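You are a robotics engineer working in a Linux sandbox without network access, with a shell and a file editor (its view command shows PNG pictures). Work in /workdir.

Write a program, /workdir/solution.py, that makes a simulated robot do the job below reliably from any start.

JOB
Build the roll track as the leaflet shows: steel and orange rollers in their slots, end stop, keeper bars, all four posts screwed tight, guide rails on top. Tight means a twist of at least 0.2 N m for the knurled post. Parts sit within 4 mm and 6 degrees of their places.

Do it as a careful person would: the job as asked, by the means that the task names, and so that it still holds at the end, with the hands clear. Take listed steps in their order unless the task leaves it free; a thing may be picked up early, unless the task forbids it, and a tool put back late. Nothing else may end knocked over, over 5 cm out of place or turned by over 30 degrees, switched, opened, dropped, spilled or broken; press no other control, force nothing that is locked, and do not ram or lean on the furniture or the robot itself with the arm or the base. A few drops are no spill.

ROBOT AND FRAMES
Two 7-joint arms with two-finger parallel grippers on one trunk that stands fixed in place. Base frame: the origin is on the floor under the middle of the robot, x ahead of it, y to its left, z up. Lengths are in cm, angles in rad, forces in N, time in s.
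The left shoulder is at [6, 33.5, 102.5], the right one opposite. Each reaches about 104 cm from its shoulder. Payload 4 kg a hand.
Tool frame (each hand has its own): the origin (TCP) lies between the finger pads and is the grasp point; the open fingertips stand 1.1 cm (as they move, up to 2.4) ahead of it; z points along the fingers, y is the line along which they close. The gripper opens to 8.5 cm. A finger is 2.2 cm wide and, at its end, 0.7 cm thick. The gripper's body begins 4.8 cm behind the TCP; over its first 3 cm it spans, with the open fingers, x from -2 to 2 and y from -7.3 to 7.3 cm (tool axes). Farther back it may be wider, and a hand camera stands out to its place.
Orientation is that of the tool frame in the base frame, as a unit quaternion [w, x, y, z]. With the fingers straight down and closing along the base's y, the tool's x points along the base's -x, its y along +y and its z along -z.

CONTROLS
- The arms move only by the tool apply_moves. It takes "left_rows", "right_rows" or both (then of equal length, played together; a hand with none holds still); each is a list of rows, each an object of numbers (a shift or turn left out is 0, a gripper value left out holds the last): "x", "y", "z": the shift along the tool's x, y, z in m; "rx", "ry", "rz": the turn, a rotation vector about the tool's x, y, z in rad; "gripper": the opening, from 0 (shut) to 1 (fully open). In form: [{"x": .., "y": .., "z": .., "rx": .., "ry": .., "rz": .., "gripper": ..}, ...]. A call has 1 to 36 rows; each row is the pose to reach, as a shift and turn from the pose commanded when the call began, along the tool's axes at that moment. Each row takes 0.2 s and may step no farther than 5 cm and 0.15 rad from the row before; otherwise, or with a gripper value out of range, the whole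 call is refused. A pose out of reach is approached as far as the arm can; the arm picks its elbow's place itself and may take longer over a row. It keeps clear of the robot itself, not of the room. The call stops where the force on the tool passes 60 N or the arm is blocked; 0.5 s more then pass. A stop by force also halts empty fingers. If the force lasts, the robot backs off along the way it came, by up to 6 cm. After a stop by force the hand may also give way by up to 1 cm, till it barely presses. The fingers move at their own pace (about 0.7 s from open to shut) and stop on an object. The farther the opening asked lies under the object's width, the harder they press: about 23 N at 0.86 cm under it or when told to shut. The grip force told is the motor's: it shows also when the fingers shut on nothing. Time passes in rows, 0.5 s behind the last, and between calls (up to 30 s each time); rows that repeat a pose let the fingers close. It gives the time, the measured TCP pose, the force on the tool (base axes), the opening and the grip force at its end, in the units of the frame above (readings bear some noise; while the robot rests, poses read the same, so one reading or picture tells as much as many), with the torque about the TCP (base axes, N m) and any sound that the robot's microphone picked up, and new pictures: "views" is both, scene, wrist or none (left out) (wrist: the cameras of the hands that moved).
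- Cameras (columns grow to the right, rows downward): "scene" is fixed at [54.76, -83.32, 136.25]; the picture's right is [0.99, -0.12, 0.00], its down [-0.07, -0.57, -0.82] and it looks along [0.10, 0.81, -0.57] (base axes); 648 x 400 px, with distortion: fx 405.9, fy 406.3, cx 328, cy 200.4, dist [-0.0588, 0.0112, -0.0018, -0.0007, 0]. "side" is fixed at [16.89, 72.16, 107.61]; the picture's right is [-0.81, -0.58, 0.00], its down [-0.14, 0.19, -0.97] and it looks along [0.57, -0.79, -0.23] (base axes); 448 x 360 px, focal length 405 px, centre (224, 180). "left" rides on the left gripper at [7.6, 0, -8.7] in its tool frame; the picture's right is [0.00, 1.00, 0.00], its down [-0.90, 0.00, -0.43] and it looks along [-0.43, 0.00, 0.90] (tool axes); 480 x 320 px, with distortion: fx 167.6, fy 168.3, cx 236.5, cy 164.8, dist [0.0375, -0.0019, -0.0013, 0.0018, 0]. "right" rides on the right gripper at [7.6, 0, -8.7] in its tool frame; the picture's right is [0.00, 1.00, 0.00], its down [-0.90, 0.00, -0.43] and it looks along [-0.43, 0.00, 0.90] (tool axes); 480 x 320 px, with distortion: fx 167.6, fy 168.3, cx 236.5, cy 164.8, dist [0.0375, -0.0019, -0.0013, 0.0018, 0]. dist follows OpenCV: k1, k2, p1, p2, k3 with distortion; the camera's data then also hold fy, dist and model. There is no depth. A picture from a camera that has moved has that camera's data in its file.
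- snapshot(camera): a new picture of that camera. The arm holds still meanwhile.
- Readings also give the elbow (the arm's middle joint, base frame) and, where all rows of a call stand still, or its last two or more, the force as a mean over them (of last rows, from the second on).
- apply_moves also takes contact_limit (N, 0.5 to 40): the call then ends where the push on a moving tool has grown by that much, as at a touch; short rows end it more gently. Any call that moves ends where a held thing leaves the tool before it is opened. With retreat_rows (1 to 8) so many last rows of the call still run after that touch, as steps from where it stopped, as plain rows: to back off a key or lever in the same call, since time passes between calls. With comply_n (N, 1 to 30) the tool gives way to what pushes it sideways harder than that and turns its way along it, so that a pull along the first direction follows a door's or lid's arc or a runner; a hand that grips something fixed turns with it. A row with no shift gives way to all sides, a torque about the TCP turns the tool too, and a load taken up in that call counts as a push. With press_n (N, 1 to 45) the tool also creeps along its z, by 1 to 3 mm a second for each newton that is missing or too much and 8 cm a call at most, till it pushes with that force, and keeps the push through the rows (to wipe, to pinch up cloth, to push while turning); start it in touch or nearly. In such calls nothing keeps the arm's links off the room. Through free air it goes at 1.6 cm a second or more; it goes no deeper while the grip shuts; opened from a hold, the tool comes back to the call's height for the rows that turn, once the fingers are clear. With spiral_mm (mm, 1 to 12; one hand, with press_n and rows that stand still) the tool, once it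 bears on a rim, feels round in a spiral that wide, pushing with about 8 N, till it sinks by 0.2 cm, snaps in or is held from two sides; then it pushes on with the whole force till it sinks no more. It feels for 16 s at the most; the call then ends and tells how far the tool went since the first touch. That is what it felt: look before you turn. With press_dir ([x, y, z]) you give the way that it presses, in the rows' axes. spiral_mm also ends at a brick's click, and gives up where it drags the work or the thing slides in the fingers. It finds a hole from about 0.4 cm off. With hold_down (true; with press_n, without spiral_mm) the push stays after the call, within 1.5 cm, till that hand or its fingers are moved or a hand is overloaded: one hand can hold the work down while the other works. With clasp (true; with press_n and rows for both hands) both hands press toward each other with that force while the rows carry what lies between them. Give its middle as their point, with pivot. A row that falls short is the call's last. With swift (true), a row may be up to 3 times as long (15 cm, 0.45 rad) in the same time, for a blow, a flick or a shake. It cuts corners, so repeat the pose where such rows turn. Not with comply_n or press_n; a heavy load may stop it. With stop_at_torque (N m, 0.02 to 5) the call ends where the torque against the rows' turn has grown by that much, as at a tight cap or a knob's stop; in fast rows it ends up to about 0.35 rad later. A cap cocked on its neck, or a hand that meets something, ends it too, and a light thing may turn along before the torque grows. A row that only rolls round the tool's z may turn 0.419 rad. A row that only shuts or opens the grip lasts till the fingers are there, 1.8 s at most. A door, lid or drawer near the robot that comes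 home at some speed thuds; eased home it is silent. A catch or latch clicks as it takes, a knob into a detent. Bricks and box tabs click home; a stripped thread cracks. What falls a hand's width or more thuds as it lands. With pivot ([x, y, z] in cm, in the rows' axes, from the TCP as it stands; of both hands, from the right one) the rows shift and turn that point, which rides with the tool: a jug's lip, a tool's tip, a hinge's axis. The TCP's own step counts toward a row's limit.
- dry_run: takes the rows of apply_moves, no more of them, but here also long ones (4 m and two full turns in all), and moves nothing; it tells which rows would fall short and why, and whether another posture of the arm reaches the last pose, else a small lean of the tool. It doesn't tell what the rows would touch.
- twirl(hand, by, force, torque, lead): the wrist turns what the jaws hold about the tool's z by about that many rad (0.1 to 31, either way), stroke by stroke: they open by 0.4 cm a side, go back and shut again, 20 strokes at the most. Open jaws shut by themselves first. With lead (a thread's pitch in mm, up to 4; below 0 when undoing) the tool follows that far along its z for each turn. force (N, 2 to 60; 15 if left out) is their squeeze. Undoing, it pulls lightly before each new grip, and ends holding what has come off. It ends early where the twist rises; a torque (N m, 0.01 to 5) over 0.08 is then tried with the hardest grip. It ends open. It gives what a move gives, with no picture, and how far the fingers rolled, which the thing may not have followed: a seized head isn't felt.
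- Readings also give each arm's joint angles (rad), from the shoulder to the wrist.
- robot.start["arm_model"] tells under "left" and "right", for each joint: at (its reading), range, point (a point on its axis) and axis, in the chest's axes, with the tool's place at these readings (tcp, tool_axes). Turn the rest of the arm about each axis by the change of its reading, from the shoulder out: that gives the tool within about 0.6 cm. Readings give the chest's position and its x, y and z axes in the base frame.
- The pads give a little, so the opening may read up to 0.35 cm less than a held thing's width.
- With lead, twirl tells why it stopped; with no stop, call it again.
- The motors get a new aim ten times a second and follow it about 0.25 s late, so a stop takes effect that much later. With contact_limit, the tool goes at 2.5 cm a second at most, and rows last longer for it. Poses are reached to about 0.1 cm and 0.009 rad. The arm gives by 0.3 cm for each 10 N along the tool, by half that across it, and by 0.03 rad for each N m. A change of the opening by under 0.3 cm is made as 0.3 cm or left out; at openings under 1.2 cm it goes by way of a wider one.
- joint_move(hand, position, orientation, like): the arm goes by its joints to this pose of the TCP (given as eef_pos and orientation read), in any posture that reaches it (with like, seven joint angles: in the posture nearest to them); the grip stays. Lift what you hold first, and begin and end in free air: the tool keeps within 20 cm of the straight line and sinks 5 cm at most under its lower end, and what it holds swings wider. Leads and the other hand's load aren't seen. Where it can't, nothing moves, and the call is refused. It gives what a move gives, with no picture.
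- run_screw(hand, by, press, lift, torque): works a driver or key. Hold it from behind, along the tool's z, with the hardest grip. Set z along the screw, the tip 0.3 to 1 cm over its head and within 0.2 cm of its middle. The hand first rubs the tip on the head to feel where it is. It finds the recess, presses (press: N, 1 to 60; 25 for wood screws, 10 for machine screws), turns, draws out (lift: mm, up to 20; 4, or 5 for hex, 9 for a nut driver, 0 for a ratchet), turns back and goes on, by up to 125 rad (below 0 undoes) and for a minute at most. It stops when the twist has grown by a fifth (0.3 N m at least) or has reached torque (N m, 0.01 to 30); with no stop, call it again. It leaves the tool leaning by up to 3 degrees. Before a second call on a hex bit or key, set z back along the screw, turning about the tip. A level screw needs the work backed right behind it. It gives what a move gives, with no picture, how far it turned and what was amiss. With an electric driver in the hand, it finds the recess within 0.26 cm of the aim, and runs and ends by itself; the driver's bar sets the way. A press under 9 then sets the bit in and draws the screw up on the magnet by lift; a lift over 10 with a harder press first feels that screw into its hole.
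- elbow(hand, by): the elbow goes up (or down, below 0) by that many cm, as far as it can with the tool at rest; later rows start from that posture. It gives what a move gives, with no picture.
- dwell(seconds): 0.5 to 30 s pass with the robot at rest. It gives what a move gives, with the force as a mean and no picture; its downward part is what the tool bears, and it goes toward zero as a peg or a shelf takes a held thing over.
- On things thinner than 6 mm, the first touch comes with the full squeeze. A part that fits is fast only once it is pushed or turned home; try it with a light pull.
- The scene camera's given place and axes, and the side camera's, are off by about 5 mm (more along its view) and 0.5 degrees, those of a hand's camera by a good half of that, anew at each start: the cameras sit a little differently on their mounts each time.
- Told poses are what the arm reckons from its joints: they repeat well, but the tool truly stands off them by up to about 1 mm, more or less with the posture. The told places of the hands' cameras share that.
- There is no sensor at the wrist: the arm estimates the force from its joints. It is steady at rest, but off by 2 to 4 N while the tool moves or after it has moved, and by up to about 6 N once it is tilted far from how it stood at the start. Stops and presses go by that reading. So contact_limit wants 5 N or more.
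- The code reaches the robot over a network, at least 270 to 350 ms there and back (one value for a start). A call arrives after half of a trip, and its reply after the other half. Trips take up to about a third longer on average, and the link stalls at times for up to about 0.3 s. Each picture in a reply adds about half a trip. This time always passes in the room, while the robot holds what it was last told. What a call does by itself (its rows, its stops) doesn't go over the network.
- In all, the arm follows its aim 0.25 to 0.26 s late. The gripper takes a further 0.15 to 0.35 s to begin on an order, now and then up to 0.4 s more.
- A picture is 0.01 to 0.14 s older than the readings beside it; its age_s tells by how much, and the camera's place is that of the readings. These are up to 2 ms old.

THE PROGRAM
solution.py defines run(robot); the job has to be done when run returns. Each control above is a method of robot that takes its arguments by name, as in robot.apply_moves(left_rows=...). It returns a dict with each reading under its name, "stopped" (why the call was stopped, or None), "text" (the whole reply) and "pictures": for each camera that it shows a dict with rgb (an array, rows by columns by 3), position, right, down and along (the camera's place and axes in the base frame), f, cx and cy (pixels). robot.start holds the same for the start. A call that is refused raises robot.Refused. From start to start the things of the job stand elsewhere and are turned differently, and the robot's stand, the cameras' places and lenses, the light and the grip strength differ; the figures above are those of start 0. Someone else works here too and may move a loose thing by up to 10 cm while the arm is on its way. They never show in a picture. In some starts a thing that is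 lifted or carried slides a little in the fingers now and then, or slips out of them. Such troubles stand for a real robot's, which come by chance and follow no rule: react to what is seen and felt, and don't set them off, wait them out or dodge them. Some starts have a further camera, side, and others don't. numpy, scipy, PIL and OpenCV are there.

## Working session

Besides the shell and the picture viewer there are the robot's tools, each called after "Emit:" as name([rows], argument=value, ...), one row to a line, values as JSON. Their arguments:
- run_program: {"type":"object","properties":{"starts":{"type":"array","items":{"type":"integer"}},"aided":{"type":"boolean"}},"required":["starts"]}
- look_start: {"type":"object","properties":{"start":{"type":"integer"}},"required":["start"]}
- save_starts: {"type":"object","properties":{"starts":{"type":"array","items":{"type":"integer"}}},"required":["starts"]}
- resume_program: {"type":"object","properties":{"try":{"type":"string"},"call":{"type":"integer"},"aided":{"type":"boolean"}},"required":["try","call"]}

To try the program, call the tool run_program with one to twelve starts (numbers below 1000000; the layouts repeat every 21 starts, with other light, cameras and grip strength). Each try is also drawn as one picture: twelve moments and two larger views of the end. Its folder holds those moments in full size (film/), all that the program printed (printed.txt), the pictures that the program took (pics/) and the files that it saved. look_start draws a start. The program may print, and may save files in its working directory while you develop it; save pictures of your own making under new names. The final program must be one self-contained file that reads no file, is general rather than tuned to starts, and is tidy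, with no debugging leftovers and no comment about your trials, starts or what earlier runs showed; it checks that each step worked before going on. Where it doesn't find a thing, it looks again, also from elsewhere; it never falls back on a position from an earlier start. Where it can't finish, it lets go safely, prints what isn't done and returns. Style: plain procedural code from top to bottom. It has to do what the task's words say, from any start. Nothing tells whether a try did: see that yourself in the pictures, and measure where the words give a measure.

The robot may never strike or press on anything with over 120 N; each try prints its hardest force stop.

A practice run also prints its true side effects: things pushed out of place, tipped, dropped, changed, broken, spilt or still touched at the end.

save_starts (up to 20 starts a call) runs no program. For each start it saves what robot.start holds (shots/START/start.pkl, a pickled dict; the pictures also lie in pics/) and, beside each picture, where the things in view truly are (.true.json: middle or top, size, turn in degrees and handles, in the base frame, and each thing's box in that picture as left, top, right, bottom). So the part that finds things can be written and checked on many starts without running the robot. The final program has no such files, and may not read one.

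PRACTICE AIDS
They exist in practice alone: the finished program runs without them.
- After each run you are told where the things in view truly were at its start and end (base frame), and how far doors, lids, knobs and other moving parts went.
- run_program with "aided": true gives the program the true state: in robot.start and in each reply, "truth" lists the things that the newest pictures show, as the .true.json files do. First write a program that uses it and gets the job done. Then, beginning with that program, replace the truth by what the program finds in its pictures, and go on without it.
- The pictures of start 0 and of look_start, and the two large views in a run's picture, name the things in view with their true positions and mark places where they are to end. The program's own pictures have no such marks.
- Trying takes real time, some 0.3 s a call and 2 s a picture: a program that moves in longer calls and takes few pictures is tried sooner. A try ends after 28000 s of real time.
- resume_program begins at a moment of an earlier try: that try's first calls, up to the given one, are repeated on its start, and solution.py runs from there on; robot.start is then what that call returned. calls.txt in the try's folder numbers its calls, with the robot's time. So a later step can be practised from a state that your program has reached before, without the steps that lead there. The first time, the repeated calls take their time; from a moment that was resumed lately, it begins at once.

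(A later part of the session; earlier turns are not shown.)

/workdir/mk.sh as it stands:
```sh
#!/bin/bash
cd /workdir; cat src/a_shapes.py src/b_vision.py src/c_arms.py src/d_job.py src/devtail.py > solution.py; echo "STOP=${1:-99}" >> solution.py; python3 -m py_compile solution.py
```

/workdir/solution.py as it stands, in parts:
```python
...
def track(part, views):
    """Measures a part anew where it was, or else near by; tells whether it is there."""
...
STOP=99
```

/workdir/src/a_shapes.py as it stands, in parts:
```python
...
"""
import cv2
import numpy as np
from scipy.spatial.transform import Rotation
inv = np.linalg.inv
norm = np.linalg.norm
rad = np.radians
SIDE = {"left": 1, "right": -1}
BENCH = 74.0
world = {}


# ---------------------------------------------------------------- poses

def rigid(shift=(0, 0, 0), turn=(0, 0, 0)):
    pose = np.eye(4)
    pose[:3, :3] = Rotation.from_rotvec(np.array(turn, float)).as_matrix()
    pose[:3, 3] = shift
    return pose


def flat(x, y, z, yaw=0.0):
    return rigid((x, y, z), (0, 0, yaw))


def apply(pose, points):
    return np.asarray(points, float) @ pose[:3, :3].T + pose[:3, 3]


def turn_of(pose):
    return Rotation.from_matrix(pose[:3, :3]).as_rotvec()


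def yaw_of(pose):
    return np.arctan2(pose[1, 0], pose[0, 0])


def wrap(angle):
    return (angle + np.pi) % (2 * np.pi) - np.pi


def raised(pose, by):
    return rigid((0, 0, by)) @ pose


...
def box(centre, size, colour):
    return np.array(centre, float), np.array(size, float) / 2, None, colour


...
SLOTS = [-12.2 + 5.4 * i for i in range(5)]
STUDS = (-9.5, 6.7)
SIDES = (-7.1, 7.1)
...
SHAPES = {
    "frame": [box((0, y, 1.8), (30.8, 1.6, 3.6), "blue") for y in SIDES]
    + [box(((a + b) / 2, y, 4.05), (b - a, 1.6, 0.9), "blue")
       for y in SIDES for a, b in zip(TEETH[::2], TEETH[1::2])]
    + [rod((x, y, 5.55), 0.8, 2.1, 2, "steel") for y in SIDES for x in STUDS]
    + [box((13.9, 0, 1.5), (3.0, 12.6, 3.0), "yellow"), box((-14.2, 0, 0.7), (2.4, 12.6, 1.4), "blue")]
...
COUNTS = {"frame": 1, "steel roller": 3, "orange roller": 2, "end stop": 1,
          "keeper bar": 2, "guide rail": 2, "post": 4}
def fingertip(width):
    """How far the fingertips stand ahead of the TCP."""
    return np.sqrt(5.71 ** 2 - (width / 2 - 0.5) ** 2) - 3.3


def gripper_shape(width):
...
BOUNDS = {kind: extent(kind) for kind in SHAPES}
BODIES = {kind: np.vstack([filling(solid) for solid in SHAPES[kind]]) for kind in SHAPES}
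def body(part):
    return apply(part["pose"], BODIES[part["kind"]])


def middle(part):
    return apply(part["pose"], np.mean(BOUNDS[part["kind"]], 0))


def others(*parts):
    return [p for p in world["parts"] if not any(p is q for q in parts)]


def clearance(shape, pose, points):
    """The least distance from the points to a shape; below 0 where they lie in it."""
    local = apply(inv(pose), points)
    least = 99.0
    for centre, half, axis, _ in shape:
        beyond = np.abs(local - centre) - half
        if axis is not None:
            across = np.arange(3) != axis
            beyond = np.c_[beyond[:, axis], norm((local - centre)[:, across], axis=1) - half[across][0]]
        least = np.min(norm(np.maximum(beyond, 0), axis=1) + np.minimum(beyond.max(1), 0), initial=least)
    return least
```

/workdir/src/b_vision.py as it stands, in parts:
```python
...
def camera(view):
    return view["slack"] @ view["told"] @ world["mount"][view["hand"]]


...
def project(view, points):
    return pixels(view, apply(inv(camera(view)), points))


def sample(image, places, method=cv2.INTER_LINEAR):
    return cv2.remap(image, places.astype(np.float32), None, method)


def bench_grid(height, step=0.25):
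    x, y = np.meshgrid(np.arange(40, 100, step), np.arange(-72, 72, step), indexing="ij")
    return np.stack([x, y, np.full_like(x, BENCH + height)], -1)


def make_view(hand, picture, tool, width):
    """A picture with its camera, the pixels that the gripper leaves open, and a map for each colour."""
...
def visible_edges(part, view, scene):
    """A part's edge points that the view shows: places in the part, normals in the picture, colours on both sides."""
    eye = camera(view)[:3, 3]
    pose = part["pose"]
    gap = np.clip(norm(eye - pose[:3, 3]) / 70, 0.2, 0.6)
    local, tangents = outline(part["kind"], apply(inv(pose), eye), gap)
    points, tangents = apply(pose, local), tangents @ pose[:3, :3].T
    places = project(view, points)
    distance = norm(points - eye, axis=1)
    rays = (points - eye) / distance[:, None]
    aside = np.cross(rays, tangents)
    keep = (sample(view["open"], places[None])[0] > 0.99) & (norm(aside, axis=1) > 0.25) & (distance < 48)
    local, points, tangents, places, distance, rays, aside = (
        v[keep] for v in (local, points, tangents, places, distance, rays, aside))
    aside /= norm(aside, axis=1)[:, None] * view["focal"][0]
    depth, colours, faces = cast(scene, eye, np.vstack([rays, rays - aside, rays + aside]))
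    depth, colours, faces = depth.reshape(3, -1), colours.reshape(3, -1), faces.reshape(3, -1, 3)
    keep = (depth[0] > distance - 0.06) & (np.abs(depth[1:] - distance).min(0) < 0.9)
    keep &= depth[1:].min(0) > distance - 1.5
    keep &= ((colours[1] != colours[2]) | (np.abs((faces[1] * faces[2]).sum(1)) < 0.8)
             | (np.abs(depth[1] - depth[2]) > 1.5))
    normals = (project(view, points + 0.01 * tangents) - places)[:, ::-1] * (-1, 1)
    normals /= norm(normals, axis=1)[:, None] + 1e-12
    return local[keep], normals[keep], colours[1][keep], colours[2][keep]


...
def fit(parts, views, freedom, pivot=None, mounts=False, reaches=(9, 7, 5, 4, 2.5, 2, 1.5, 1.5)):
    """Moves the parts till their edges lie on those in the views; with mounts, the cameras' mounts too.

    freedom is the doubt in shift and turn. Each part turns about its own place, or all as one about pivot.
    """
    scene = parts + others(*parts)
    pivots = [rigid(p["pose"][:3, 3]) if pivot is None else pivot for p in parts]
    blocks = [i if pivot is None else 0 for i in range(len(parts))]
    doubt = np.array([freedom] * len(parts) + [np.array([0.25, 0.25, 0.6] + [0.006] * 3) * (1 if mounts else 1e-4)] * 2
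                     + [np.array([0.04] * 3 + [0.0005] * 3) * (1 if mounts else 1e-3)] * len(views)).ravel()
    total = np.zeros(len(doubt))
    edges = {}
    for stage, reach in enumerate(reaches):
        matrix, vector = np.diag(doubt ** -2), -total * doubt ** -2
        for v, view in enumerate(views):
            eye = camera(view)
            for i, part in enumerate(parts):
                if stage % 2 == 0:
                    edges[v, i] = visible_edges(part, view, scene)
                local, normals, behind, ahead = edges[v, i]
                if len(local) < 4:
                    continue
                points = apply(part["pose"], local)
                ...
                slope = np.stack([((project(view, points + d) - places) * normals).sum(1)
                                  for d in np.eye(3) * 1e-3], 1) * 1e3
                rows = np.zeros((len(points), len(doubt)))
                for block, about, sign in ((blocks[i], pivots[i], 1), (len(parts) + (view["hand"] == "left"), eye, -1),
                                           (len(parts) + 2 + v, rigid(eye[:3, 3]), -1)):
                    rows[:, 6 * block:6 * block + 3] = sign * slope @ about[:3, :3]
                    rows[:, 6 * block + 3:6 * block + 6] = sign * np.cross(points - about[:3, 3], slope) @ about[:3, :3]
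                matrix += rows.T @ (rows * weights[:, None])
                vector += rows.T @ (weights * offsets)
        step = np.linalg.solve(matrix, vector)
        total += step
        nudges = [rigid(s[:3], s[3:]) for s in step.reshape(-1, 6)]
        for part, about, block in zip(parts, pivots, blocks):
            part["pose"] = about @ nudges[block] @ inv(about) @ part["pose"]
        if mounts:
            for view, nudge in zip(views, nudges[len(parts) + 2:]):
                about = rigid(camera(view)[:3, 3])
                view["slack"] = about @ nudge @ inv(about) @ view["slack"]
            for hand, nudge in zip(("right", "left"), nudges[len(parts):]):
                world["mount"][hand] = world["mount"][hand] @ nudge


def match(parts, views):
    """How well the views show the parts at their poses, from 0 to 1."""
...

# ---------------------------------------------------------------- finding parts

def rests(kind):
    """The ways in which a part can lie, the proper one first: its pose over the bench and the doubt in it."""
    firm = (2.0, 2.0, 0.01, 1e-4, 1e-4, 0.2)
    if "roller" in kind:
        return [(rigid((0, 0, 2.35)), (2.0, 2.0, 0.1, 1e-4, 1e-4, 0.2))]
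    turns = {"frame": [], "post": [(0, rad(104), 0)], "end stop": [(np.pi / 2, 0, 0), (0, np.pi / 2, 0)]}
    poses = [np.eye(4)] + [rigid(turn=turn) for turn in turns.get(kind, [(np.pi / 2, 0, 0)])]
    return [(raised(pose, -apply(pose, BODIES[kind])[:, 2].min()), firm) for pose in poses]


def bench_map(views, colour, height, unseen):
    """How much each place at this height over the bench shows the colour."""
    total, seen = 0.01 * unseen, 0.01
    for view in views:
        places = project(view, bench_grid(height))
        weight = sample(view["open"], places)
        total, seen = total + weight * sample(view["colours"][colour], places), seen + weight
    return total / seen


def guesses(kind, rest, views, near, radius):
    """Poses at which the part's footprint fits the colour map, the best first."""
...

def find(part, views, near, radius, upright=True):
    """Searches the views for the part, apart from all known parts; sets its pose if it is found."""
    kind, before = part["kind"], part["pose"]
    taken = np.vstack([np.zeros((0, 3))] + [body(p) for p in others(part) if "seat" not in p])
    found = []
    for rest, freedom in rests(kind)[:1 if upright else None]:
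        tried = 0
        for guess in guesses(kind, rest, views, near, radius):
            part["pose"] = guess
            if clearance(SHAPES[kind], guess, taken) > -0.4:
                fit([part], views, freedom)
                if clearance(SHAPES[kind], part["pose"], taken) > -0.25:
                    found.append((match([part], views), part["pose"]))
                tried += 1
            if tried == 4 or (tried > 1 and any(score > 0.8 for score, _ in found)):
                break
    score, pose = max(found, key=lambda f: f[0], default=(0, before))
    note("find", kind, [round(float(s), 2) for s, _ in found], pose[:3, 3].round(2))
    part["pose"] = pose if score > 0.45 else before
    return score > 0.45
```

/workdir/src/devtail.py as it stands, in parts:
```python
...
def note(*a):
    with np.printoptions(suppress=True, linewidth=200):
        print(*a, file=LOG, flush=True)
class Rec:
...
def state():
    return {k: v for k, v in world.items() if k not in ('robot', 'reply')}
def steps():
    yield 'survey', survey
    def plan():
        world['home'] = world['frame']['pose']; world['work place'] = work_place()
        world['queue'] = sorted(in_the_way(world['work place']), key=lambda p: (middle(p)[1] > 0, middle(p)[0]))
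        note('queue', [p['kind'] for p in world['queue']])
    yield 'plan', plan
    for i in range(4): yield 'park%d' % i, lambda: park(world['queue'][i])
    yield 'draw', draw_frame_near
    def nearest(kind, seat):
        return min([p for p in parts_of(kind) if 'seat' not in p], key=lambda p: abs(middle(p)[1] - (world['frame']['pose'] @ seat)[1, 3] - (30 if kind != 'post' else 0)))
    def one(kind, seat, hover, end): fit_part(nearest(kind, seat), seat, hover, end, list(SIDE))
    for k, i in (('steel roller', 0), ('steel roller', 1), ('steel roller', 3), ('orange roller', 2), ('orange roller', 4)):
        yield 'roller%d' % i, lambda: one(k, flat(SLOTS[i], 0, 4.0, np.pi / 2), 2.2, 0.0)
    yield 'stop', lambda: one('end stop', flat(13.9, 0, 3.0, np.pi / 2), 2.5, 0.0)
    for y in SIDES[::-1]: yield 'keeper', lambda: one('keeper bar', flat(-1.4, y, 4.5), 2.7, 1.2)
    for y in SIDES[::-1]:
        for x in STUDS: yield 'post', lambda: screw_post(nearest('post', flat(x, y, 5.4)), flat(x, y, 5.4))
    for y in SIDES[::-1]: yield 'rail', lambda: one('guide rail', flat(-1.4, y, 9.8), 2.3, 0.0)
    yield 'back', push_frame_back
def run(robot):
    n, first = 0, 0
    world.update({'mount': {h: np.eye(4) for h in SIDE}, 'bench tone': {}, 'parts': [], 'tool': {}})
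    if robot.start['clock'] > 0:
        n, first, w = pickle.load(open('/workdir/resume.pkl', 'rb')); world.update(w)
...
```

```bash
cd /workdir; grep -A1 "fingers rolled:" runs/011_start17/log.txt | tail -1; python3 - <<'EOF'
import pickle
for run,ns in(('011_start17',(268,271)),('011_start15',(284,300,303))):
  for n in ns:
    try: r=pickle.load(open(f'runs/{run}/r{n:04d}.pkl','rb'));print(run,n,r['right_joint angles'],r['left_joint angles'])
    except Exception as e: pass
EOF
python3 - <<'EOF'
a=open('src/a_shapes.py').read()
a=a.replace('''world = {}

''','''world = {}


class Setback(Exception):
    """A step did not work out; it is tried again after a fresh look at the bench."""

''')
a=a.replace('''def others(*parts):
    return [p for p in world["parts"] if not any(p is q for q in parts)]
''','''def others(*parts):
    return [p for p in world["parts"] if not p.get("lost") and not any(p is q for q in parts)]


def bodies(parts):
    return np.vstack([np.zeros((0, 3))] + [body(part) for part in parts])


def loose_parts(kind=None):
    return [p for p in world["parts"] if p["kind"] != "frame" and "seat" not in p and kind in (None, p["kind"])]


def group(part):
    """The part, and with the frame all that has been fitted to it."""
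    return [part] + [p for p in world["parts"] if "seat" in p and part["kind"] == "frame"]


def place(part, pose):
    part["pose"] = pose
    for fitted in group(part)[1:]:
        fitted["pose"] = pose @ fitted["seat"]
''')
open('src/a_shapes.py','w').write(a)

b=open('src/b_vision.py').read()
b=b.replace('''    freedom is the doubt in shift and turn. Each part turns about its own place, or all as one about pivot.
''','''    freedom is the doubt in shift and turn. Each part turns about its own place, or all as one about pivot.
    Gives how closely the edges agree in the end, from 0 to 1.
''')
b=b.replace('''        matrix, vector = np.diag(doubt ** -2), -total * doubt ** -2
''','''        matrix, vector, agreement = np.diag(doubt ** -2), -total * doubt ** -2, []
''').replace('''                vector += rows.T @ (weights * offsets)
''','''                vector += rows.T @ (weights * offsets)
                agreement += list(weights)
''').replace('''                world["mount"][hand] = world["mount"][hand] @ nudge
''','''                world["mount"][hand] = world["mount"][hand] @ nudge
    return sum(agreement) / (len(agreement) + 8)
''')
b=b.replace('''    keep = (sample(view["open"], places[None])[0] > 0.99) & (norm(aside, axis=1) > 0.25) & (distance < 48)''','''    keep = (sample(view["open"], places[None])[0] > 0.99) & (norm(aside, axis=1) > 0.25) & (distance < 48)''')
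i=b.index('def rests(');j=b.index('def bench_map')
b=b[:i]+'''def rests(kind):
    """The poses in which a part can lie on the bench, the proper one first."""
    if "roller" in kind:
        return [rigid((0, 0, 2.35))]
    turns = {"frame": [], "post": [(0, rad(102), 0)], "end stop": [(np.pi / 2, 0, 0), (0, np.pi / 2, 0)]}
    poses = [np.eye(4)] + [rigid(turn=turn) for turn in turns.get(kind, [(np.pi / 2, 0, 0)])]
    return [raised(pose, -apply(pose, BODIES[kind])[:, 2].min()) for pose in poses]


'''+b[j:]
b=b[:b.index('def find(')]+'''def track(part, views, height_doubt=0.01):
    """Measures a part anew where it is thought to be; gives how well the views show it there."""
    before = part["pose"]
    fit(group(part), views, (2.0, 2.0, height_doubt, 1e-4, 1e-4, 0.2), rigid(middle(part)))
    score = match(group(part), views)
    note("track", part["kind"], round(score, 2), (part["pose"] - before)[:3, 3].round(2), round(np.degrees(wrap(yaw_of(part["pose"]) - yaw_of(before))), 2))
    if score < SEEN:
        place(part, before)
    return score


def find(part, views, radius, attitudes=1):
    """Searches the views for a lost part, apart from all known ones."""
    kind, before, near = part["kind"], part["pose"], middle(part)
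    taken = bodies(others(*group(part)))
    found = []
    for order, rest in enumerate(rests(kind)[:attitudes]):
        tried = 0
        for guess in guesses(kind, rest, views, near, radius):
            place(part, guess)
            if clearance(SHAPES[kind], guess, taken) > -0.6:
                score = track(part, views, 0.3 if "roller" in kind else 0.01)
                if clearance(SHAPES[kind], part["pose"], taken) > -0.3:
                    found.append((score - 0.03 * order, part["pose"]))
                tried += 1
            if tried == 4 or (tried > 1 and any(score > 0.8 for score, _ in found)):
                break
    score, pose = max(found, key=lambda f: f[0], default=(0, before))
    note("find", kind, [round(float(s), 2) for s, _ in found], pose[:3, 3].round(2), pose[2, :3].round(2))
    part["lost"] = score < SEEN
    place(part, before if part["lost"] else pose)


def in_view(part, views):
    """Whether some view has a good share of the part in the open."""
    points = body(part)[::20]
    return any(sample(view["open"], project(view, points)[None]).mean() > 0.5
               and norm(camera(view)[:3, 3] - middle(part)) < 42 for view in views)


'''
b=b.replace('''# ---------------------------------------------------------------- finding parts
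''','''# ---------------------------------------------------------------- finding parts

SEEN = 0.45

''')
open('src/b_vision.py','w').write(b)
EOF
cat > src/c_arms.py <<'EOF'
# ---------------------------------------------------------------- arms

POSTURE = [0.0, 0.8, -0.4, 1.0, 0.2, 1.35, 1.2]


def read(reply):
    """Keeps the poses of the tools and of what they hold up to date."""
    world["reply"] = reply
    for hand in SIDE:
        w, x, y, z = reply[hand + "_orientation"]
        world["tool"][hand] = rigid(reply[hand + "_eef_pos"], Rotation.from_quat([x, y, z, w]).as_rotvec())
        for part in load(hand):
            part["pose"] = world["tool"][hand] @ part["grip"]
            if opening(hand) < part["width"] - 0.5:
                let_go(part)
                part["lost"] = True
                raise Setback("the %s slipped out of the fingers" % part["kind"])
    return reply


def call(control, **arguments):
    return read(getattr(world["robot"], control)(**arguments))


def load(hand):
    return [part for part in world["parts"] if part.get("hand") == hand]


def let_go(part):
    part["hand"] = None


def opening(hand):
    return world["reply"][hand + "_width"]


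def row(step=np.eye(4), width=None):
    values = dict(zip(("x", "y", "z", "rx", "ry", "rz"), np.r_[step[:3, 3] / 100, turn_of(step)].tolist()))
    return values if width is None else {**values, "gripper": float(np.clip(width / 8.5, 0, 1))}


def set_opening(hand, width):
    call("apply_moves", **{hand + "_rows": [row(width=width)]})
    return opening(hand)


def look(hand):
    picture = call("apply_moves", **{hand + "_rows": [row()]}, views="wrist")["pictures"][hand]
    return make_view(hand, picture, world["tool"][hand], opening(hand))


def tool_pose(point, yaw, lean, width=8.5):
    """The tool with its fingertips at point; its camera stands out toward yaw, and its wrist leans the other way."""
    return flat(*point, yaw) @ rigid(turn=(0, -lean, 0)) @ rigid(turn=(np.pi, 0, 0)) @ rigid((0, 0, -fingertip(width)))


def twist(hand, pose):
    """How far the pose turns the wrist from the middle of its working range."""
    return abs(wrap(yaw_of(pose) + SIDE[hand] * rad(45)))


def in_reach(hand, pose):
    shoulder = np.array(world["reply"]["chest position"]) + (6, 33.5 * SIDE[hand], 0)
    return norm(apply(pose, (0, 0, -31)) - shoulder) < 72.3 and twist(hand, pose) < rad(105)


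def move(goals, width=None, pace=2.5, **options):
    """Eases the hands to their goal poses, at pace cm a row; tells whether they got there without a stop."""
    ways = {hand: inv(world["tool"][hand]) @ goal for hand, goal in goals.items()}
    count = int(np.ceil(max(max(norm(way[:3, 3]) / pace, norm(turn_of(way)) / 0.095, 2) for way in ways.values())))
    shares = np.arange(count + 1) / count
    shares = shares if "contact_limit" in options else shares ** 2 * (3 - 2 * shares)
    for first in range(0, count, 36):
        rows = {}
        for hand, way in ways.items():
            path = [rigid(way[:3, 3] * share, turn_of(way) * share) for share in shares[first:first + 37]]
            rows[hand + "_rows"] = [row(inv(path[0]) @ pose, width) for pose in path[1:]]
        reply = call("apply_moves", **rows, **options)
        if reply["stopped"] or any("out of reach" in key for key in reply):
            return False
    return True


def swing(hand, goal):
    """Goes to a pose high over the bench by the joints, into the arm's working posture."""
    x, y, z, w = Rotation.from_matrix(goal[:3, :3]).as_quat().tolist()
    try:
        call("joint_move", hand=hand, position=goal[:3, 3].tolist(), orientation=[w, x, y, z], like=POSTURE)
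    except world["robot"].Refused:
        move({hand: goal})


def headroom(hand):
    """How far the hand and its load are above everything that stands on the bench."""
    lowest = np.r_[apply(world["tool"][hand], (0, 0, 2.4))[2] - 0.6, bodies(load(hand))[:, 2]].min()
    return lowest - bodies(others(*load(hand)))[:, 2].max(initial=BENCH + 6.6)


def lift(hand, room=1.8):
    if headroom(hand) < room - 0.6:
        move({hand: raised(world["tool"][hand], room - headroom(hand))}, pace=1.5)


def retire(hand):
    """Takes a hand out of the way."""
    rest = tool_pose((48, 42 * SIDE[hand], BENCH + 24), -SIDE[hand] * rad(45), rad(10))
    if norm((rest - world["tool"][hand])[:3, 3]) > 3:
        lift(hand)
        if not move({hand: rest}):
            lift(hand, 10)
            swing(hand, rest)


def travel(hand, goal, width=None):
    """Takes the hand over everything on the bench to goal, or to the place above it."""
    retire("left" if hand == "right" else "right")
    lift(hand)
    goal = raised(goal, max(0.0, world["tool"][hand][2, 3] - headroom(hand) + 1.8 - goal[2, 3]))
    if not move({hand: goal}, width) and not move({hand: goal}, width):
        raise Setback("the %s hand did not get to its place" % hand)


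EOF
cat > src/d_job.py <<'EOF'
# ---------------------------------------------------------------- looking over the bench

# Where the left hand's fingertips go (x, y, height), with yaw and lean in degrees; the right hand mirrors it.
VIEWPOINTS = [(66, 22, 19, 90, 10), (66, 24, 21, 150, 0), (63, 20, 19, 0, 20), (56, 42, 22, 0, 15),
              (70, 46, 20, 60, 20), (50, 18, 20, 0, 20), (72, 24, 20, 20, 30)]


def viewpoint(hand, x, y, height, yaw, lean):
    return tool_pose((x, y * SIDE[hand], BENCH + height), -SIDE[hand] * rad(yaw), rad(lean))


def look_with_both(spot):
    for hand in SIDE:
        lift(hand)
    move({hand: viewpoint(hand, *spot) for hand in SIDE})
    return [look(hand) for hand in SIDE]


def lost_parts():
    return [part for part in world["parts"] if part.get("lost")]


def survey():
    """Finds all parts from several sides, and learns how the hand cameras sit on their mounts."""
    for hand in SIDE:
        swing(hand, viewpoint(hand, *VIEWPOINTS[0]))
    views = []
    for count, spot in enumerate(VIEWPOINTS, 1):
        views += look_with_both(spot)
        if count < 4:
            continue
        for kinds in (("frame", "keeper bar", "guide rail"), SHAPES):
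            for part in lost_parts():
                if part["kind"] in kinds:
                    find(part, views, 70)
            fit(others(), views, (1, 1, 0.005, 1e-4, 1e-4, 0.1), mounts=True, reaches=(4, 4, 2.5, 2.5, 2, 1.5, 1.5))
        note("mounts", [(h, m[:3, 3].round(2), turn_of(m).round(4)) for h, m in world["mount"].items()], len(others()))
        if not lost_parts():
            world["free"] = bench_map(views, "bench", 0, 0.0) > 0.5
            return
    raise RuntimeError("the %s was not found" % lost_parts()[0]["kind"])


def recheck(views):
    """Confirms the loose things that the views show, and searches for those that are gone from their places."""
    for part in [world["frame"]] + loose_parts():
        if not part["lost"] and in_view(part, views):
            part["lost"] = track(part, views) < SEEN
    for part in lost_parts():
        find(part, views, 16 if len(views) < 4 else 70, attitudes=3)
    return not lost_parts()


def look_around(centre):
    """Looks at a place from two sides, and then over the whole bench for as long as something is missing."""
    hand = "left" if centre[1] > 0 else "right"
    x, y = centre[0], abs(centre[1])
    views = []
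    for spot in ((np.clip(x - 12, 44, 70), y, 20, 0, 20), (min(x, 68), y + 12, 20, 90, 20)):
        travel(hand, viewpoint(hand, *spot), 8.5)
        views.append(look(hand))
    for spot in VIEWPOINTS:
        if recheck(views):
            return
        views += look_with_both(spot)
    if not recheck(views):
        raise RuntimeError("the %s was not found" % lost_parts()[0]["kind"])


# ---------------------------------------------------------------- taking and setting down

# Width between the pads, height of the fingertips over the part's origin, and leans of the tool in degrees.
GRIPS = {"frame": (1.6, 1.5, (20, 30, 40)), "steel roller": (3.6, -0.7, (15, 20, 25, 32)),
         "orange roller": (3.6, -0.7, (15, 20, 25, 32)), "end stop": (2.2, 3.0, (15, 25, 35, 45)),
         "keeper bar": (1.6, 0.4, (10,)), "guide rail": (1.6, 0.45, (10,)), "post": (2.6, 0.7, (0,))}
CAMERA_BODY = box((8.0, 0, -10.5), (4.0, 16.0, 4.5), "hand")


def plan_grip(part, hands):
    """The hand, tool pose and opening that take the part with the most room around the fingers."""
    kind = part["kind"]
    width, height, leans = GRIPS[kind]
    near_side = -7.1 * np.sign(part["pose"][0, 1])
    centre = apply(part["pose"], (1.3, near_side, height) if kind == "frame" else (0, 0, height))
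    around = bodies(others(part))
    around = around[norm(around - centre, axis=1) < 24]
    yaws = rad(np.arange(0, 360, 15)) if kind == "post" else yaw_of(part["pose"]) + np.array([0, np.pi])
    shifts = (0, 2, -2, 4, -4, 6, -6) if kind in ("keeper bar", "guide rail") else (0,)
    plans = []
    for hand, yaw, lean, shift in product(hands, yaws, leans, shifts):
        pose = tool_pose(centre + shift * part["pose"][:3, 0], yaw, rad(lean), width)
        for gap in (1.6, 1.0) if in_reach(hand, raised(pose, 11)) else ():
            shape = gripper_shape(width + gap) + [CAMERA_BODY]
            room = min(clearance(shape, raised(pose, up), around) for up in (0, 2, 4))
            cost = (0.03 * abs(shift) + 0.002 * lean + 0.02 * twist(hand, pose) - 0.2 * gap - min(room, 0.5)
                    - 0.01 * SIDE[hand] * centre[1])
            plans.append((cost, room, hand, pose, width + gap))
    if not plans:
        raise RuntimeError("the %s is out of reach" % kind)
    cost, room, hand, pose, wide = min(plans, key=lambda plan: plan[0])
    note("plan", kind, hand, round(room, 2), wide, pose[:3, 3].round(2), round(np.degrees(yaw_of(pose))))
    return hand, pose, wide


def grasp(part, hands):
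    """Looks at the part from just above, comes down on it and shuts the fingers. Gives the hand that holds it."""
    kind = part["kind"]
    world["busy"] = part
    hand, pose, wide = plan_grip(part, hands)
    travel(hand, pose, wide)
    if track(part, [look(hand)]) < SEEN:
        raise Setback("the %s is not where it was" % kind)
    hand, pose, wide = plan_grip(part, [hand])
    travel(hand, pose, wide)
    if not move({hand: pose}, pace=0.5, contact_limit=8):
        raise Setback("the fingers met something on the way to the %s" % kind)
    if not -0.45 < set_opening(hand, 0) - GRIPS[kind][0] < 0.25:
        set_opening(hand, max(wide, opening(hand) + 0.6))
        raise Setback("the fingers missed the %s" % kind)
    return hand


def pick(part, hands):
    hand = grasp(part, hands)
    grip = inv(world["tool"][hand]) @ part["pose"]
    part.update(hand=hand, grip=grip, taken=grip, width=opening(hand))
    return hand


def measure_grip(part, view):
    """Measures how the part sits in the fingers."""
    tool = world["tool"][part["hand"]]
    pads = rigid((0, 0, 1.8))
    before = part["taken"]
    trials = []
    for shift, drop, pitch in product((0, -1, 1), (0,), (0, -0.15, 0.15)):
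        part["pose"] = tool @ pads @ rigid((shift, 0, drop), (0, pitch, 0)) @ inv(pads) @ before
        trials.append((fit([part], [view], (0.5, 0.1, 0.5, 0.01, 0.1, 0.01), tool @ pads), part["pose"]))
    best, part["pose"] = max(trials, key=lambda trial: trial[0])
    slid = inv(pads) @ inv(tool) @ part["pose"] @ inv(before) @ pads
    note("loose", part["kind"], round(best, 2), round(match([part], [view]), 2), slid[:3, 3].round(2), np.degrees(turn_of(slid)).round(2))
    pose = part["pose"]
    part["pose"] = tool @ before
    firm = fit([part], [view], (0.5, 0.1, 0.03, 0.001, 0.001, 0.01), tool @ pads)
    note("grip", part["kind"], round(firm, 2), round(match([part], [view]), 2), (inv(tool) @ part["pose"] - before)[:3, 3].round(2))
    if best > firm + 0.1:
        note("SLID")
        part["pose"] = pose
    part["grip"] = inv(tool) @ part["pose"]


def tool_for(part, target):
    """The tool pose that puts the held part at target, whichever way round suits the wrist."""
    hand = part["hand"]
    turns = rad(np.arange(0, 360, 15 if part["kind"] == "post" else 180))
    wanted = -SIDE[hand] * rad(90 if part["kind"] == "post" else 45)
    poses = [target @ flat(0, 0, 0, turn) @ inv(part["grip"]) for turn in turns]
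    return min(poses, key=lambda pose: abs(wrap(yaw_of(pose) - wanted)))


def release(part, by):
    hand = part["hand"]
    let_go(part)
    set_opening(hand, part["width"] + by)


def parking_place(part, hand):
    """A free stretch of bench toward this hand's end, clear of the other parts."""
    kind = part["kind"]
    around = bodies(others(part))
    room = cv2.distanceTransform(world["free"].astype(np.uint8), cv2.DIST_L2, 5) / 4
    places = []
    for x, y in product(np.arange(56, 72, 2.0), np.arange(24, 62, 1.0)):
        pose = flat(x, SIDE[hand] * y, BENCH - BOUNDS[kind][0][2])
        cells = np.round((apply(pose, BODIES[kind])[:, :2] - bench_grid(0)[0, 0, :2]) * 4).astype(int)
        free = room[cells[:, 0], cells[:, 1]].min()
        if free > 0.5:
            gap = clearance(SHAPES[kind], pose, around)
            places.append((min(gap, 3.5) + min(free, 2.0) + 0.02 * y - 0.01 * x, pose))
    if not places:
        raise RuntimeError("there is no room to set down the %s" % kind)
    return max(places, key=lambda entry: entry[0])[1]


def set_down(part):
    hand = part["hand"]
    spot = parking_place(part, hand)
    travel(hand, tool_for(part, spot))
    measure_grip(part, look(hand))
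    move({hand: tool_for(part, raised(spot, -0.1))}, pace=0.5, contact_limit=6)
    if part["pose"][2, 3] > spot[2, 3] + 1.0:
        raise Setback("the %s met something on its way down" % part["kind"])
    release(part, 1.2)
    part["pose"] = spot
    lift(hand)


def recover():
    """After a setback: empties the hands and finds out how things stand."""
    for hand in SIDE:
        lift(hand)
        for part in load(hand):
            set_down(part)
    look_around(middle(world["busy"]))


def persist(step, *arguments):
    for attempt in range(7):
        try:
            if attempt:
                recover()
            return step(*arguments)
        except Setback as setback:
            note("SETBACK", setback)
            reason = str(setback)
    raise RuntimeError(reason)


# ---------------------------------------------------------------- moving the frame

def between(start, end, share):
    turn = wrap(yaw_of(end) - yaw_of(start))
    return flat(*(start + share * (end - start))[:3, 3], yaw_of(start) + share * turn)


def work_place():
    """Where the frame stands for the work: square to the robot, just inside the bench's near edge."""
    grid = bench_grid(0)
    lane = world["free"][:, np.abs(grid[0, :, 1]) < 30]
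    edge = grid[np.argmax(lane.mean(1) > 0.5), 0, 0]
    frame = world["frame"]["pose"]
    return flat(edge + 9.8, np.clip(frame[1, 3], -1.5, 1.0), frame[2, 3], np.copysign(np.pi / 2, yaw_of(frame)))


def in_the_way(goal):
    hull = [box((0, 0, 2), (30.8, 15.8, 8), "blue")]
    poses = [between(world["frame"]["pose"], goal, share) for share in np.linspace(0.2, 1, 9)]
    return [part for part in loose_parts() if min(clearance(hull, pose, body(part)) for pose in poses) < 0.6]


def clear_lane(goal):
    """Sets aside what lies between the frame and its work place."""
    while in_the_way(goal):
        while in_the_way(goal):
            part = min(in_the_way(goal), key=lambda p: (middle(p)[1] > 0, middle(p)[0]))
            pick(part, SIDE)
            set_down(part)
        world["busy"] = world["frame"]
        if not recheck(look_with_both(VIEWPOINTS[0]) + look_with_both(VIEWPOINTS[2])):
            raise Setback("a part is not where it was")


def draw_frame_near():
    frame, goal = world["frame"], work_place()
    if norm((frame["pose"] - goal)[:2, 3]) < 1.5 and abs(wrap(yaw_of(frame["pose"]) - yaw_of(goal))) < rad(4):
        return
    clear_lane(goal)
    hand = grasp(frame, SIDE)
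    start, grip = frame["pose"], inv(world["tool"][hand]) @ frame["pose"]
    move({hand: goal @ inv(grip)}, pace=0.8)
    move({hand: world["tool"][hand]})
    now = world["tool"][hand] @ grip
    place(frame, flat(*now[:2, 3], start[2, 3], yaw_of(now)))
    set_opening(hand, 4.0)
    lift(hand)
    if track(frame, [look(hand)]) < SEEN or norm((frame["pose"] - goal)[:2, 3]) > 1.5:
        raise Setback("the frame did not follow the hand")


def push_frame_back(home):
    """Pushes the track back along the way that the frame came, with a shut hand at each end of its near side."""
    frame = world["frame"]
    world["busy"] = frame
    start = frame["pose"]
    if norm((start - home)[:2, 3]) < 3.5:
        return
    facing = flat(0, 0, 0, np.copysign(np.pi / 2, start[0, 1]))

    def pushers(pose, gap):
        return {hand: pose @ facing @ tool_pose((-9.0 - gap, 11 * side, 2.2), -side * rad(20), rad(25), 0)
                for hand, side in SIDE.items()}

    for hand in SIDE:
        lift(hand)
    move({hand: raised(pose, 13) for hand, pose in pushers(start, 1.5).items()}, 0)
    if track(frame, [look(hand) for hand in SIDE]) < SEEN:
        raise Setback("the track is not where it was")
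    start = frame["pose"]
    if not move(pushers(start, 1.5), pace=0.5, contact_limit=8):
        raise Setback("the fingers met something beside the track")
    move(pushers(start, 0), pace=0.3)
    goal = between(start, home, 0.92)
    move(pushers(goal, 0), pace=0.3)
    place(frame, goal)
    move(pushers(goal, 3), pace=1.0)
    move({hand: raised(pose, 13) for hand, pose in pushers(goal, 3).items()}, pace=1.5)
    if track(frame, [look(hand) for hand in SIDE]) < SEEN or norm((frame["pose"] - home)[:2, 3]) > 3.5:
        raise Setback("the track did not slide back")


# ---------------------------------------------------------------- fitting parts to the frame

ACROSS = np.pi / 2
LEAFLET = ([("steel roller", flat(SLOTS[i], 0, 4.0, ACROSS)) for i in (0, 1, 3)]
           + [("orange roller", flat(SLOTS[i], 0, 4.0, ACROSS)) for i in (2, 4)]
           + [("end stop", flat(13.9, 0, 3.0, ACROSS))]
           + [("keeper bar", flat(-1.4, y, 4.5)) for y in SIDES[::-1]]
           + [("post", flat(x, y, 5.4)) for y in SIDES[::-1] for x in STUDS]
           + [("guide rail", flat(-1.4, y, 9.8)) for y in SIDES[::-1]])
# Height over the seat at which a part is lined up, and at which it is let go.
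HEIGHTS = {"steel roller": (2.2, 0.0), "orange roller": (2.2, 0.0), "end stop": (2.5, 0.0),
           "keeper bar": (2.7, 1.2), "post": (1.8, 0.3), "guide rail": (2.3, 0.0)}


def seat_pose(seat, height=0.0):
    return raised(world["frame"]["pose"] @ seat, height)


def height_over(part, seat):
    return part["pose"][2, 3] - seat_pose(seat)[2, 3]


def seat_error(part, seat):
    """How far the part's ends lie beside their places, and how far above them."""
    ends = [(x, 0, 0) for x in ((0, 0) if part["kind"] == "post" else (-5, 5))]
    local = apply(inv(seat_pose(seat)) @ part["pose"], ends)
    local = local[np.argsort(local[:, 0])] - ends
    upright = "roller" in part["kind"] or part["pose"][2, 2] > 0.98
    return norm(local[:, :2], axis=1).max() if upright else 99.0, local[:, 2].max()


def measure_frame(view):
    frame = world["frame"]
    before = frame["pose"]
    fit(group(frame), [view], (0.3, 0.3, 0.02, 1e-4, 1e-4, 0.02), rigid(before[:3, 3]))
    score = match(group(frame), [view])
    note("frame", round(score, 2), (frame["pose"] - before)[:3, 3].round(2), round(np.degrees(wrap(yaw_of(frame["pose"]) - yaw_of(before))), 2))
    if score < 0.35:
        place(frame, before)
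        world["busy"] = frame
        raise Setback("the frame is not where it was")


def line_up(part, seat, height):
    """Holds the part this high over its seat, going by a picture that shows both."""
    hand = part["hand"]
    for _ in range(4):
        view = look(hand)
        measure_grip(part, view)
        measure_frame(view)
        goal = tool_for(part, seat_pose(seat, height))
        far = norm((goal - world["tool"][hand])[:3, 3]) > 0.7
        for _ in range(1 if far else 2):
            error = inv(world["tool"][hand]) @ goal
            if norm(error[:3, 3]) + 8 * norm(turn_of(error)) > 0.09:
                move({hand: goal}, pace=1.0)
        if not far:
            return


def feel_in(hand):
    down = -world["tool"][hand][2, :3]
    call("apply_moves", **{hand + "_rows": [row()] * 3}, press_n=8, spiral_mm=3, press_dir=down.tolist())


def insert(part, seat):
    """Lowers the held part into its seat; where it bears on a rim it feels for the way in."""
    hand = part["hand"]
    hover, end = HEIGHTS[part["kind"]]
    travel(hand, tool_for(part, seat_pose(seat, hover)))
    for _ in range(3):
        line_up(part, seat, hover)
        move({hand: raised(world["tool"][hand], end - height_over(part, seat))}, pace=0.25, contact_limit=6)
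        note("lowered", round(height_over(part, seat), 2))
        if height_over(part, seat) > end + 0.4:
            feel_in(hand)
            note("spiral", round(height_over(part, seat), 2))
        if height_over(part, seat) < end + 0.4:
            return
        move({hand: raised(world["tool"][hand], hover + 0.3 - height_over(part, seat))}, pace=0.5)
    raise Setback("the %s does not go into its seat" % part["kind"])


def press_home(part, seat, hand):
    """Presses on the part with the shut fingertips, which also feels whether it is down."""
    kind = part["kind"]
    length, _, top = BOUNDS[kind][1]
    yaw = yaw_of(seat_pose(seat))
    for shift in (0, 0.4, -0.4, 0):
        point = apply(seat_pose(seat), (shift * length, 0, top + 0.1))
        goal = min((tool_pose(point, yaw + flip, rad(10), 0) for flip in (0, np.pi)), key=lambda p: twist(hand, p))
        move({hand: raised(world["tool"][hand], goal[2, 3] + 2.2 - world["tool"][hand][2, 3])}, pace=1.0)
        move({hand: raised(goal, 2.2)}, 0, pace=0.7)
        set_opening(hand, 0)
        move({hand: goal}, pace=0.25, contact_limit=15)
        note("tamped", round(world["tool"][hand][2, 3] - goal[2, 3], 2))
        if shift == 0 and world["tool"][hand][2, 3] < goal[2, 3] + 0.3:
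            return
    raise Setback("the %s does not go down" % kind)


def tighten(part, hand):
    """Twirls the post down its thread till it holds against the twist twice, and turns the wrist back."""
    roll = world["reply"][hand + "_joint angles"][6]
    let_go(part)
    turned = stops = 0
    while stops < 2 and turned < 50:
        reply = call("twirl", hand=hand, by=2.0 if stops else 15.0, lead=0.0 if stops else 1.0, torque=0.35)
        turned += max(reply["fingers rolled"], 1.0)
        stops = stops + 1 if reply["stopped"] else 0
    lift(hand)
    roll -= world["reply"][hand + "_joint angles"][6]
    for _ in range(2):
        move({hand: world["tool"][hand] @ rigid(turn=(0, 0, roll / 2))})
    if stops < 2:
        raise Setback("the post does not get tight")


def install(kind, seat):
    """One line of the leaflet: a part of this kind into its seat."""
    if len(group(world["frame"])) == 1:
        draw_frame_near()
    target = seat_pose(seat)
    hands = [hand for hand in SIDE if in_reach(hand, tool_pose(
        raised(target, 5)[:3, 3], -SIDE[hand] * rad(90 if "roller" not in kind else 0), rad(GRIPS[kind][2][0])))]
    if not hands:
        raise RuntimeError("the seat of the %s is out of reach" % kind)
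    there = [p for p in loose_parts(kind) if seat_error(p, seat)[0] < 0.5]
    part = there[0] if there else min(loose_parts(kind), key=lambda p: abs(middle(p)[1] - 25 * SIDE[hands[0]]))
    if there and kind != "post":
        world["busy"], hand = part, hands[0]
        travel(hand, tool_pose(raised(target, 9)[:3, 3], yaw_of(world["tool"][hand]), rad(10)))
    elif there:
        hand = grasp(part, hands)
    else:
        hand = pick(part, hands)
        insert(part, seat)
    if kind == "post":
        tighten(part, hand)
    else:
        if part.get("hand"):
            release(part, 0.7)
        press_home(part, seat, hand)
        lift(hand)
    part["pose"] = seat_pose(seat)
    view = look(hand)
    measure_frame(view)
    if track(part, [view]) < SEEN or seat_error(part, seat)[0] > 0.45:
        raise Setback("the %s does not sit in its place" % kind)
    note("seated", np.round(seat_error(part, seat), 2))
    part["seat"] = inv(world["frame"]["pose"]) @ part["pose"]


def begin(robot):
    parts = [{"kind": kind, "pose": flat(65, 0, BENCH), "lost": True} for kind in SHAPES for _ in range(COUNTS[kind])]
    world.clear()
    world.update({"robot": robot, "parts": parts, "frame": parts[0], "busy": parts[0], "tool": {}, "bench tone": {},
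                  "mount": {hand: np.eye(4) for hand in SIDE}})
    read(robot.start)


EOF
python3 - <<'EOF'
a=open('src/a_shapes.py').read()
a=a.replace('import cv2\n','from itertools import product\n\nimport cv2\n')
open('src/a_shapes.py','w').write(a)
t=open('src/devtail.py').read()
t=t[:t.index('def steps')]+'''def steps():
    yield 'survey', survey
    def near():
        world['home'] = world['frame']['pose']; persist(draw_frame_near)
    yield 'near', near
    for kind, seat in LEAFLET: yield kind, lambda: persist(install, kind, seat)
    yield 'back', lambda: persist(push_frame_back, world['home'])
    yield 'retire', lambda: [retire(h) for h in SIDE]
def run(robot):
    n, first = 0, 0
    begin(robot)
    if robot.start['clock'] > 0:
        n, first, w = pickle.load(open('/workdir/resume.pkl', 'rb')); world.update(w)
    world['robot'] = rec = Rec(robot, n); read(robot.start)
    try:
        for i, (name, f) in enumerate(steps()):
            if i < first: continue
            note('== step', i, name, 'after call', rec.n)
            pickle.dump((rec.n, i, state()), open('cp%02d.pkl' % i, 'wb'))
            if i >= STOP: break
            f()
    except Exception:
        note(traceback.format_exc()); print(traceback.format_exc()[-200:])
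'''
open('src/devtail.py','w').write(t)
EOF
cat > t_off.py <<'EOF'
# offline check of the survey on recorded pictures
from ov import *
import ov,time
ov.note=lambda *a:print(*a) if a[0]!='track' else None
run=glob.glob('runs/'+sys.argv[1]+'*')[0]
class R: start=pickle.load(open(run+'/r0003.pkl','rb'))
begin(R);V=[]
for f in sorted(glob.glob(run+'/r0*.pkl'))[:8]:
    r=read(pickle.load(open(f,'rb')));h=list(r['pictures'])[0];V.append(make_view(h,r['pictures'][h],world['tool'][h],opening(h)))
it=iter([V[i:i+2] for i in range(0,8,2)]);ov.look_with_both=lambda s:next(it);ov.swing=lambda *a:0
t=time.time();survey();print(time.time()-t);g=work_place();print(g[:3,3],[p['kind'] for p in in_the_way(g)])
t=time.time();print(recheck(V[2:6]),time.time()-t)
for p in world['parts']: plan_grip(p,SIDE)
print(parking_place(loose_parts('post')[0],'left')[:3,3],time.time()-t)
EOF
python3 t_off.py 011_start2 | cut -c1-200 | tail -24; ./mk.sh 5
```

```text
twirl -0.06 {'stopped': None, 'clock': 951.4, 'fingers rolled': 11.711, 'strokes': 6, 'pictures': {}}
011_start17 268 [0.749, 1.321, 1.941, 1.297, -1.508, 2.035, -3.061] [0.056, 0.791, -0.744, 1.365, 0.56, 1.189, 2.161]
011_start17 271 [0.749, 1.332, 1.958, 1.306, -1.518, 2.049, -3.054] [-0.585, 0.312, -0.337, 1.71, -0.058, 1.052, 1.084]
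011_start15 300 [0.937, 1.33, 2.004, 1.593, -1.356, 2.046, -3.058] [0.257, 1.049, -0.398, 0.667, 0.194, 1.384, 1.068]
011_start15 303 [0.93, 1.326, 2.002, 1.606, -1.358, 2.042, -3.06] [-0.552, 0.298, -0.288, 1.719, -0.079, 1.051, 1.1]
find post [0.95, 0.8] [64.36 35.58 74.  ] [-0.  0.  1.]
find post [0.8, 0.67] [66.18 21.91 74.  ] [0. 0. 1.]
find post [0.67, 0.76, 0.22, 0.24] [ 57.26 -35.68  74.  ] [0. 0. 1.]
find post [0.67, 0.22, 0.24] [ 64.19 -36.72  74.  ] [-0. -0.  1.]
mounts [('left', array([0.19, 0.11, 0.26]), array([-0.0016,  0.0011,  0.0023])), ('right', array([ 0.  ,  0.03, -0.1 ]), array([-0.0061, -0.0073,  0.0125]))] 15
12.744808912277222
[61.05       -0.43565788 74.00852948] ['keeper bar', 'keeper bar', 'guide rail', 'guide rail']
True 0.9209027290344238
plan frame right 2.48 3.2 [69.62 -3.54 77.77] 98
plan steel roller right 1.24 5.2 [ 75.62 -28.92  77.88] -9
plan steel roller right 1.05 5.2 [ 76.77 -21.98  77.8 ] -9
plan steel roller left 1.11 5.2 [76.24 22.   77.78] -2
plan orange roller left 1.21 5.2 [76.48 29.   77.87] -2
plan orange roller left 1.16 5.2 [76.75 36.   77.84] -2
plan end stop right 3.21 3.8000000000000003 [ 72.73 -36.8   79.3 ] -10
plan keeper bar left 0.56 3.2 [61.14 15.43 76.77] -86
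plan keeper bar right 3.22 3.2 [ 61.89 -15.64  76.77] 81
plan guide rail right 3.81 3.2 [ 54.15 -12.28  76.81] 92
plan guide rail left 1.78 3.2 [55.41 18.1  76.82] -83
plan post left 2.02 4.2 [64.38 35.57 77.05] -45
plan post left 0.99 4.2 [66.19 21.91 77.05] -30
plan post right 1.34 4.2 [ 57.45 -35.56  77.05] 45
plan post right 1.03 4.2 [ 64.19 -36.75  77.05] 30
[56. 61. 74.] 7.850831747055054
```

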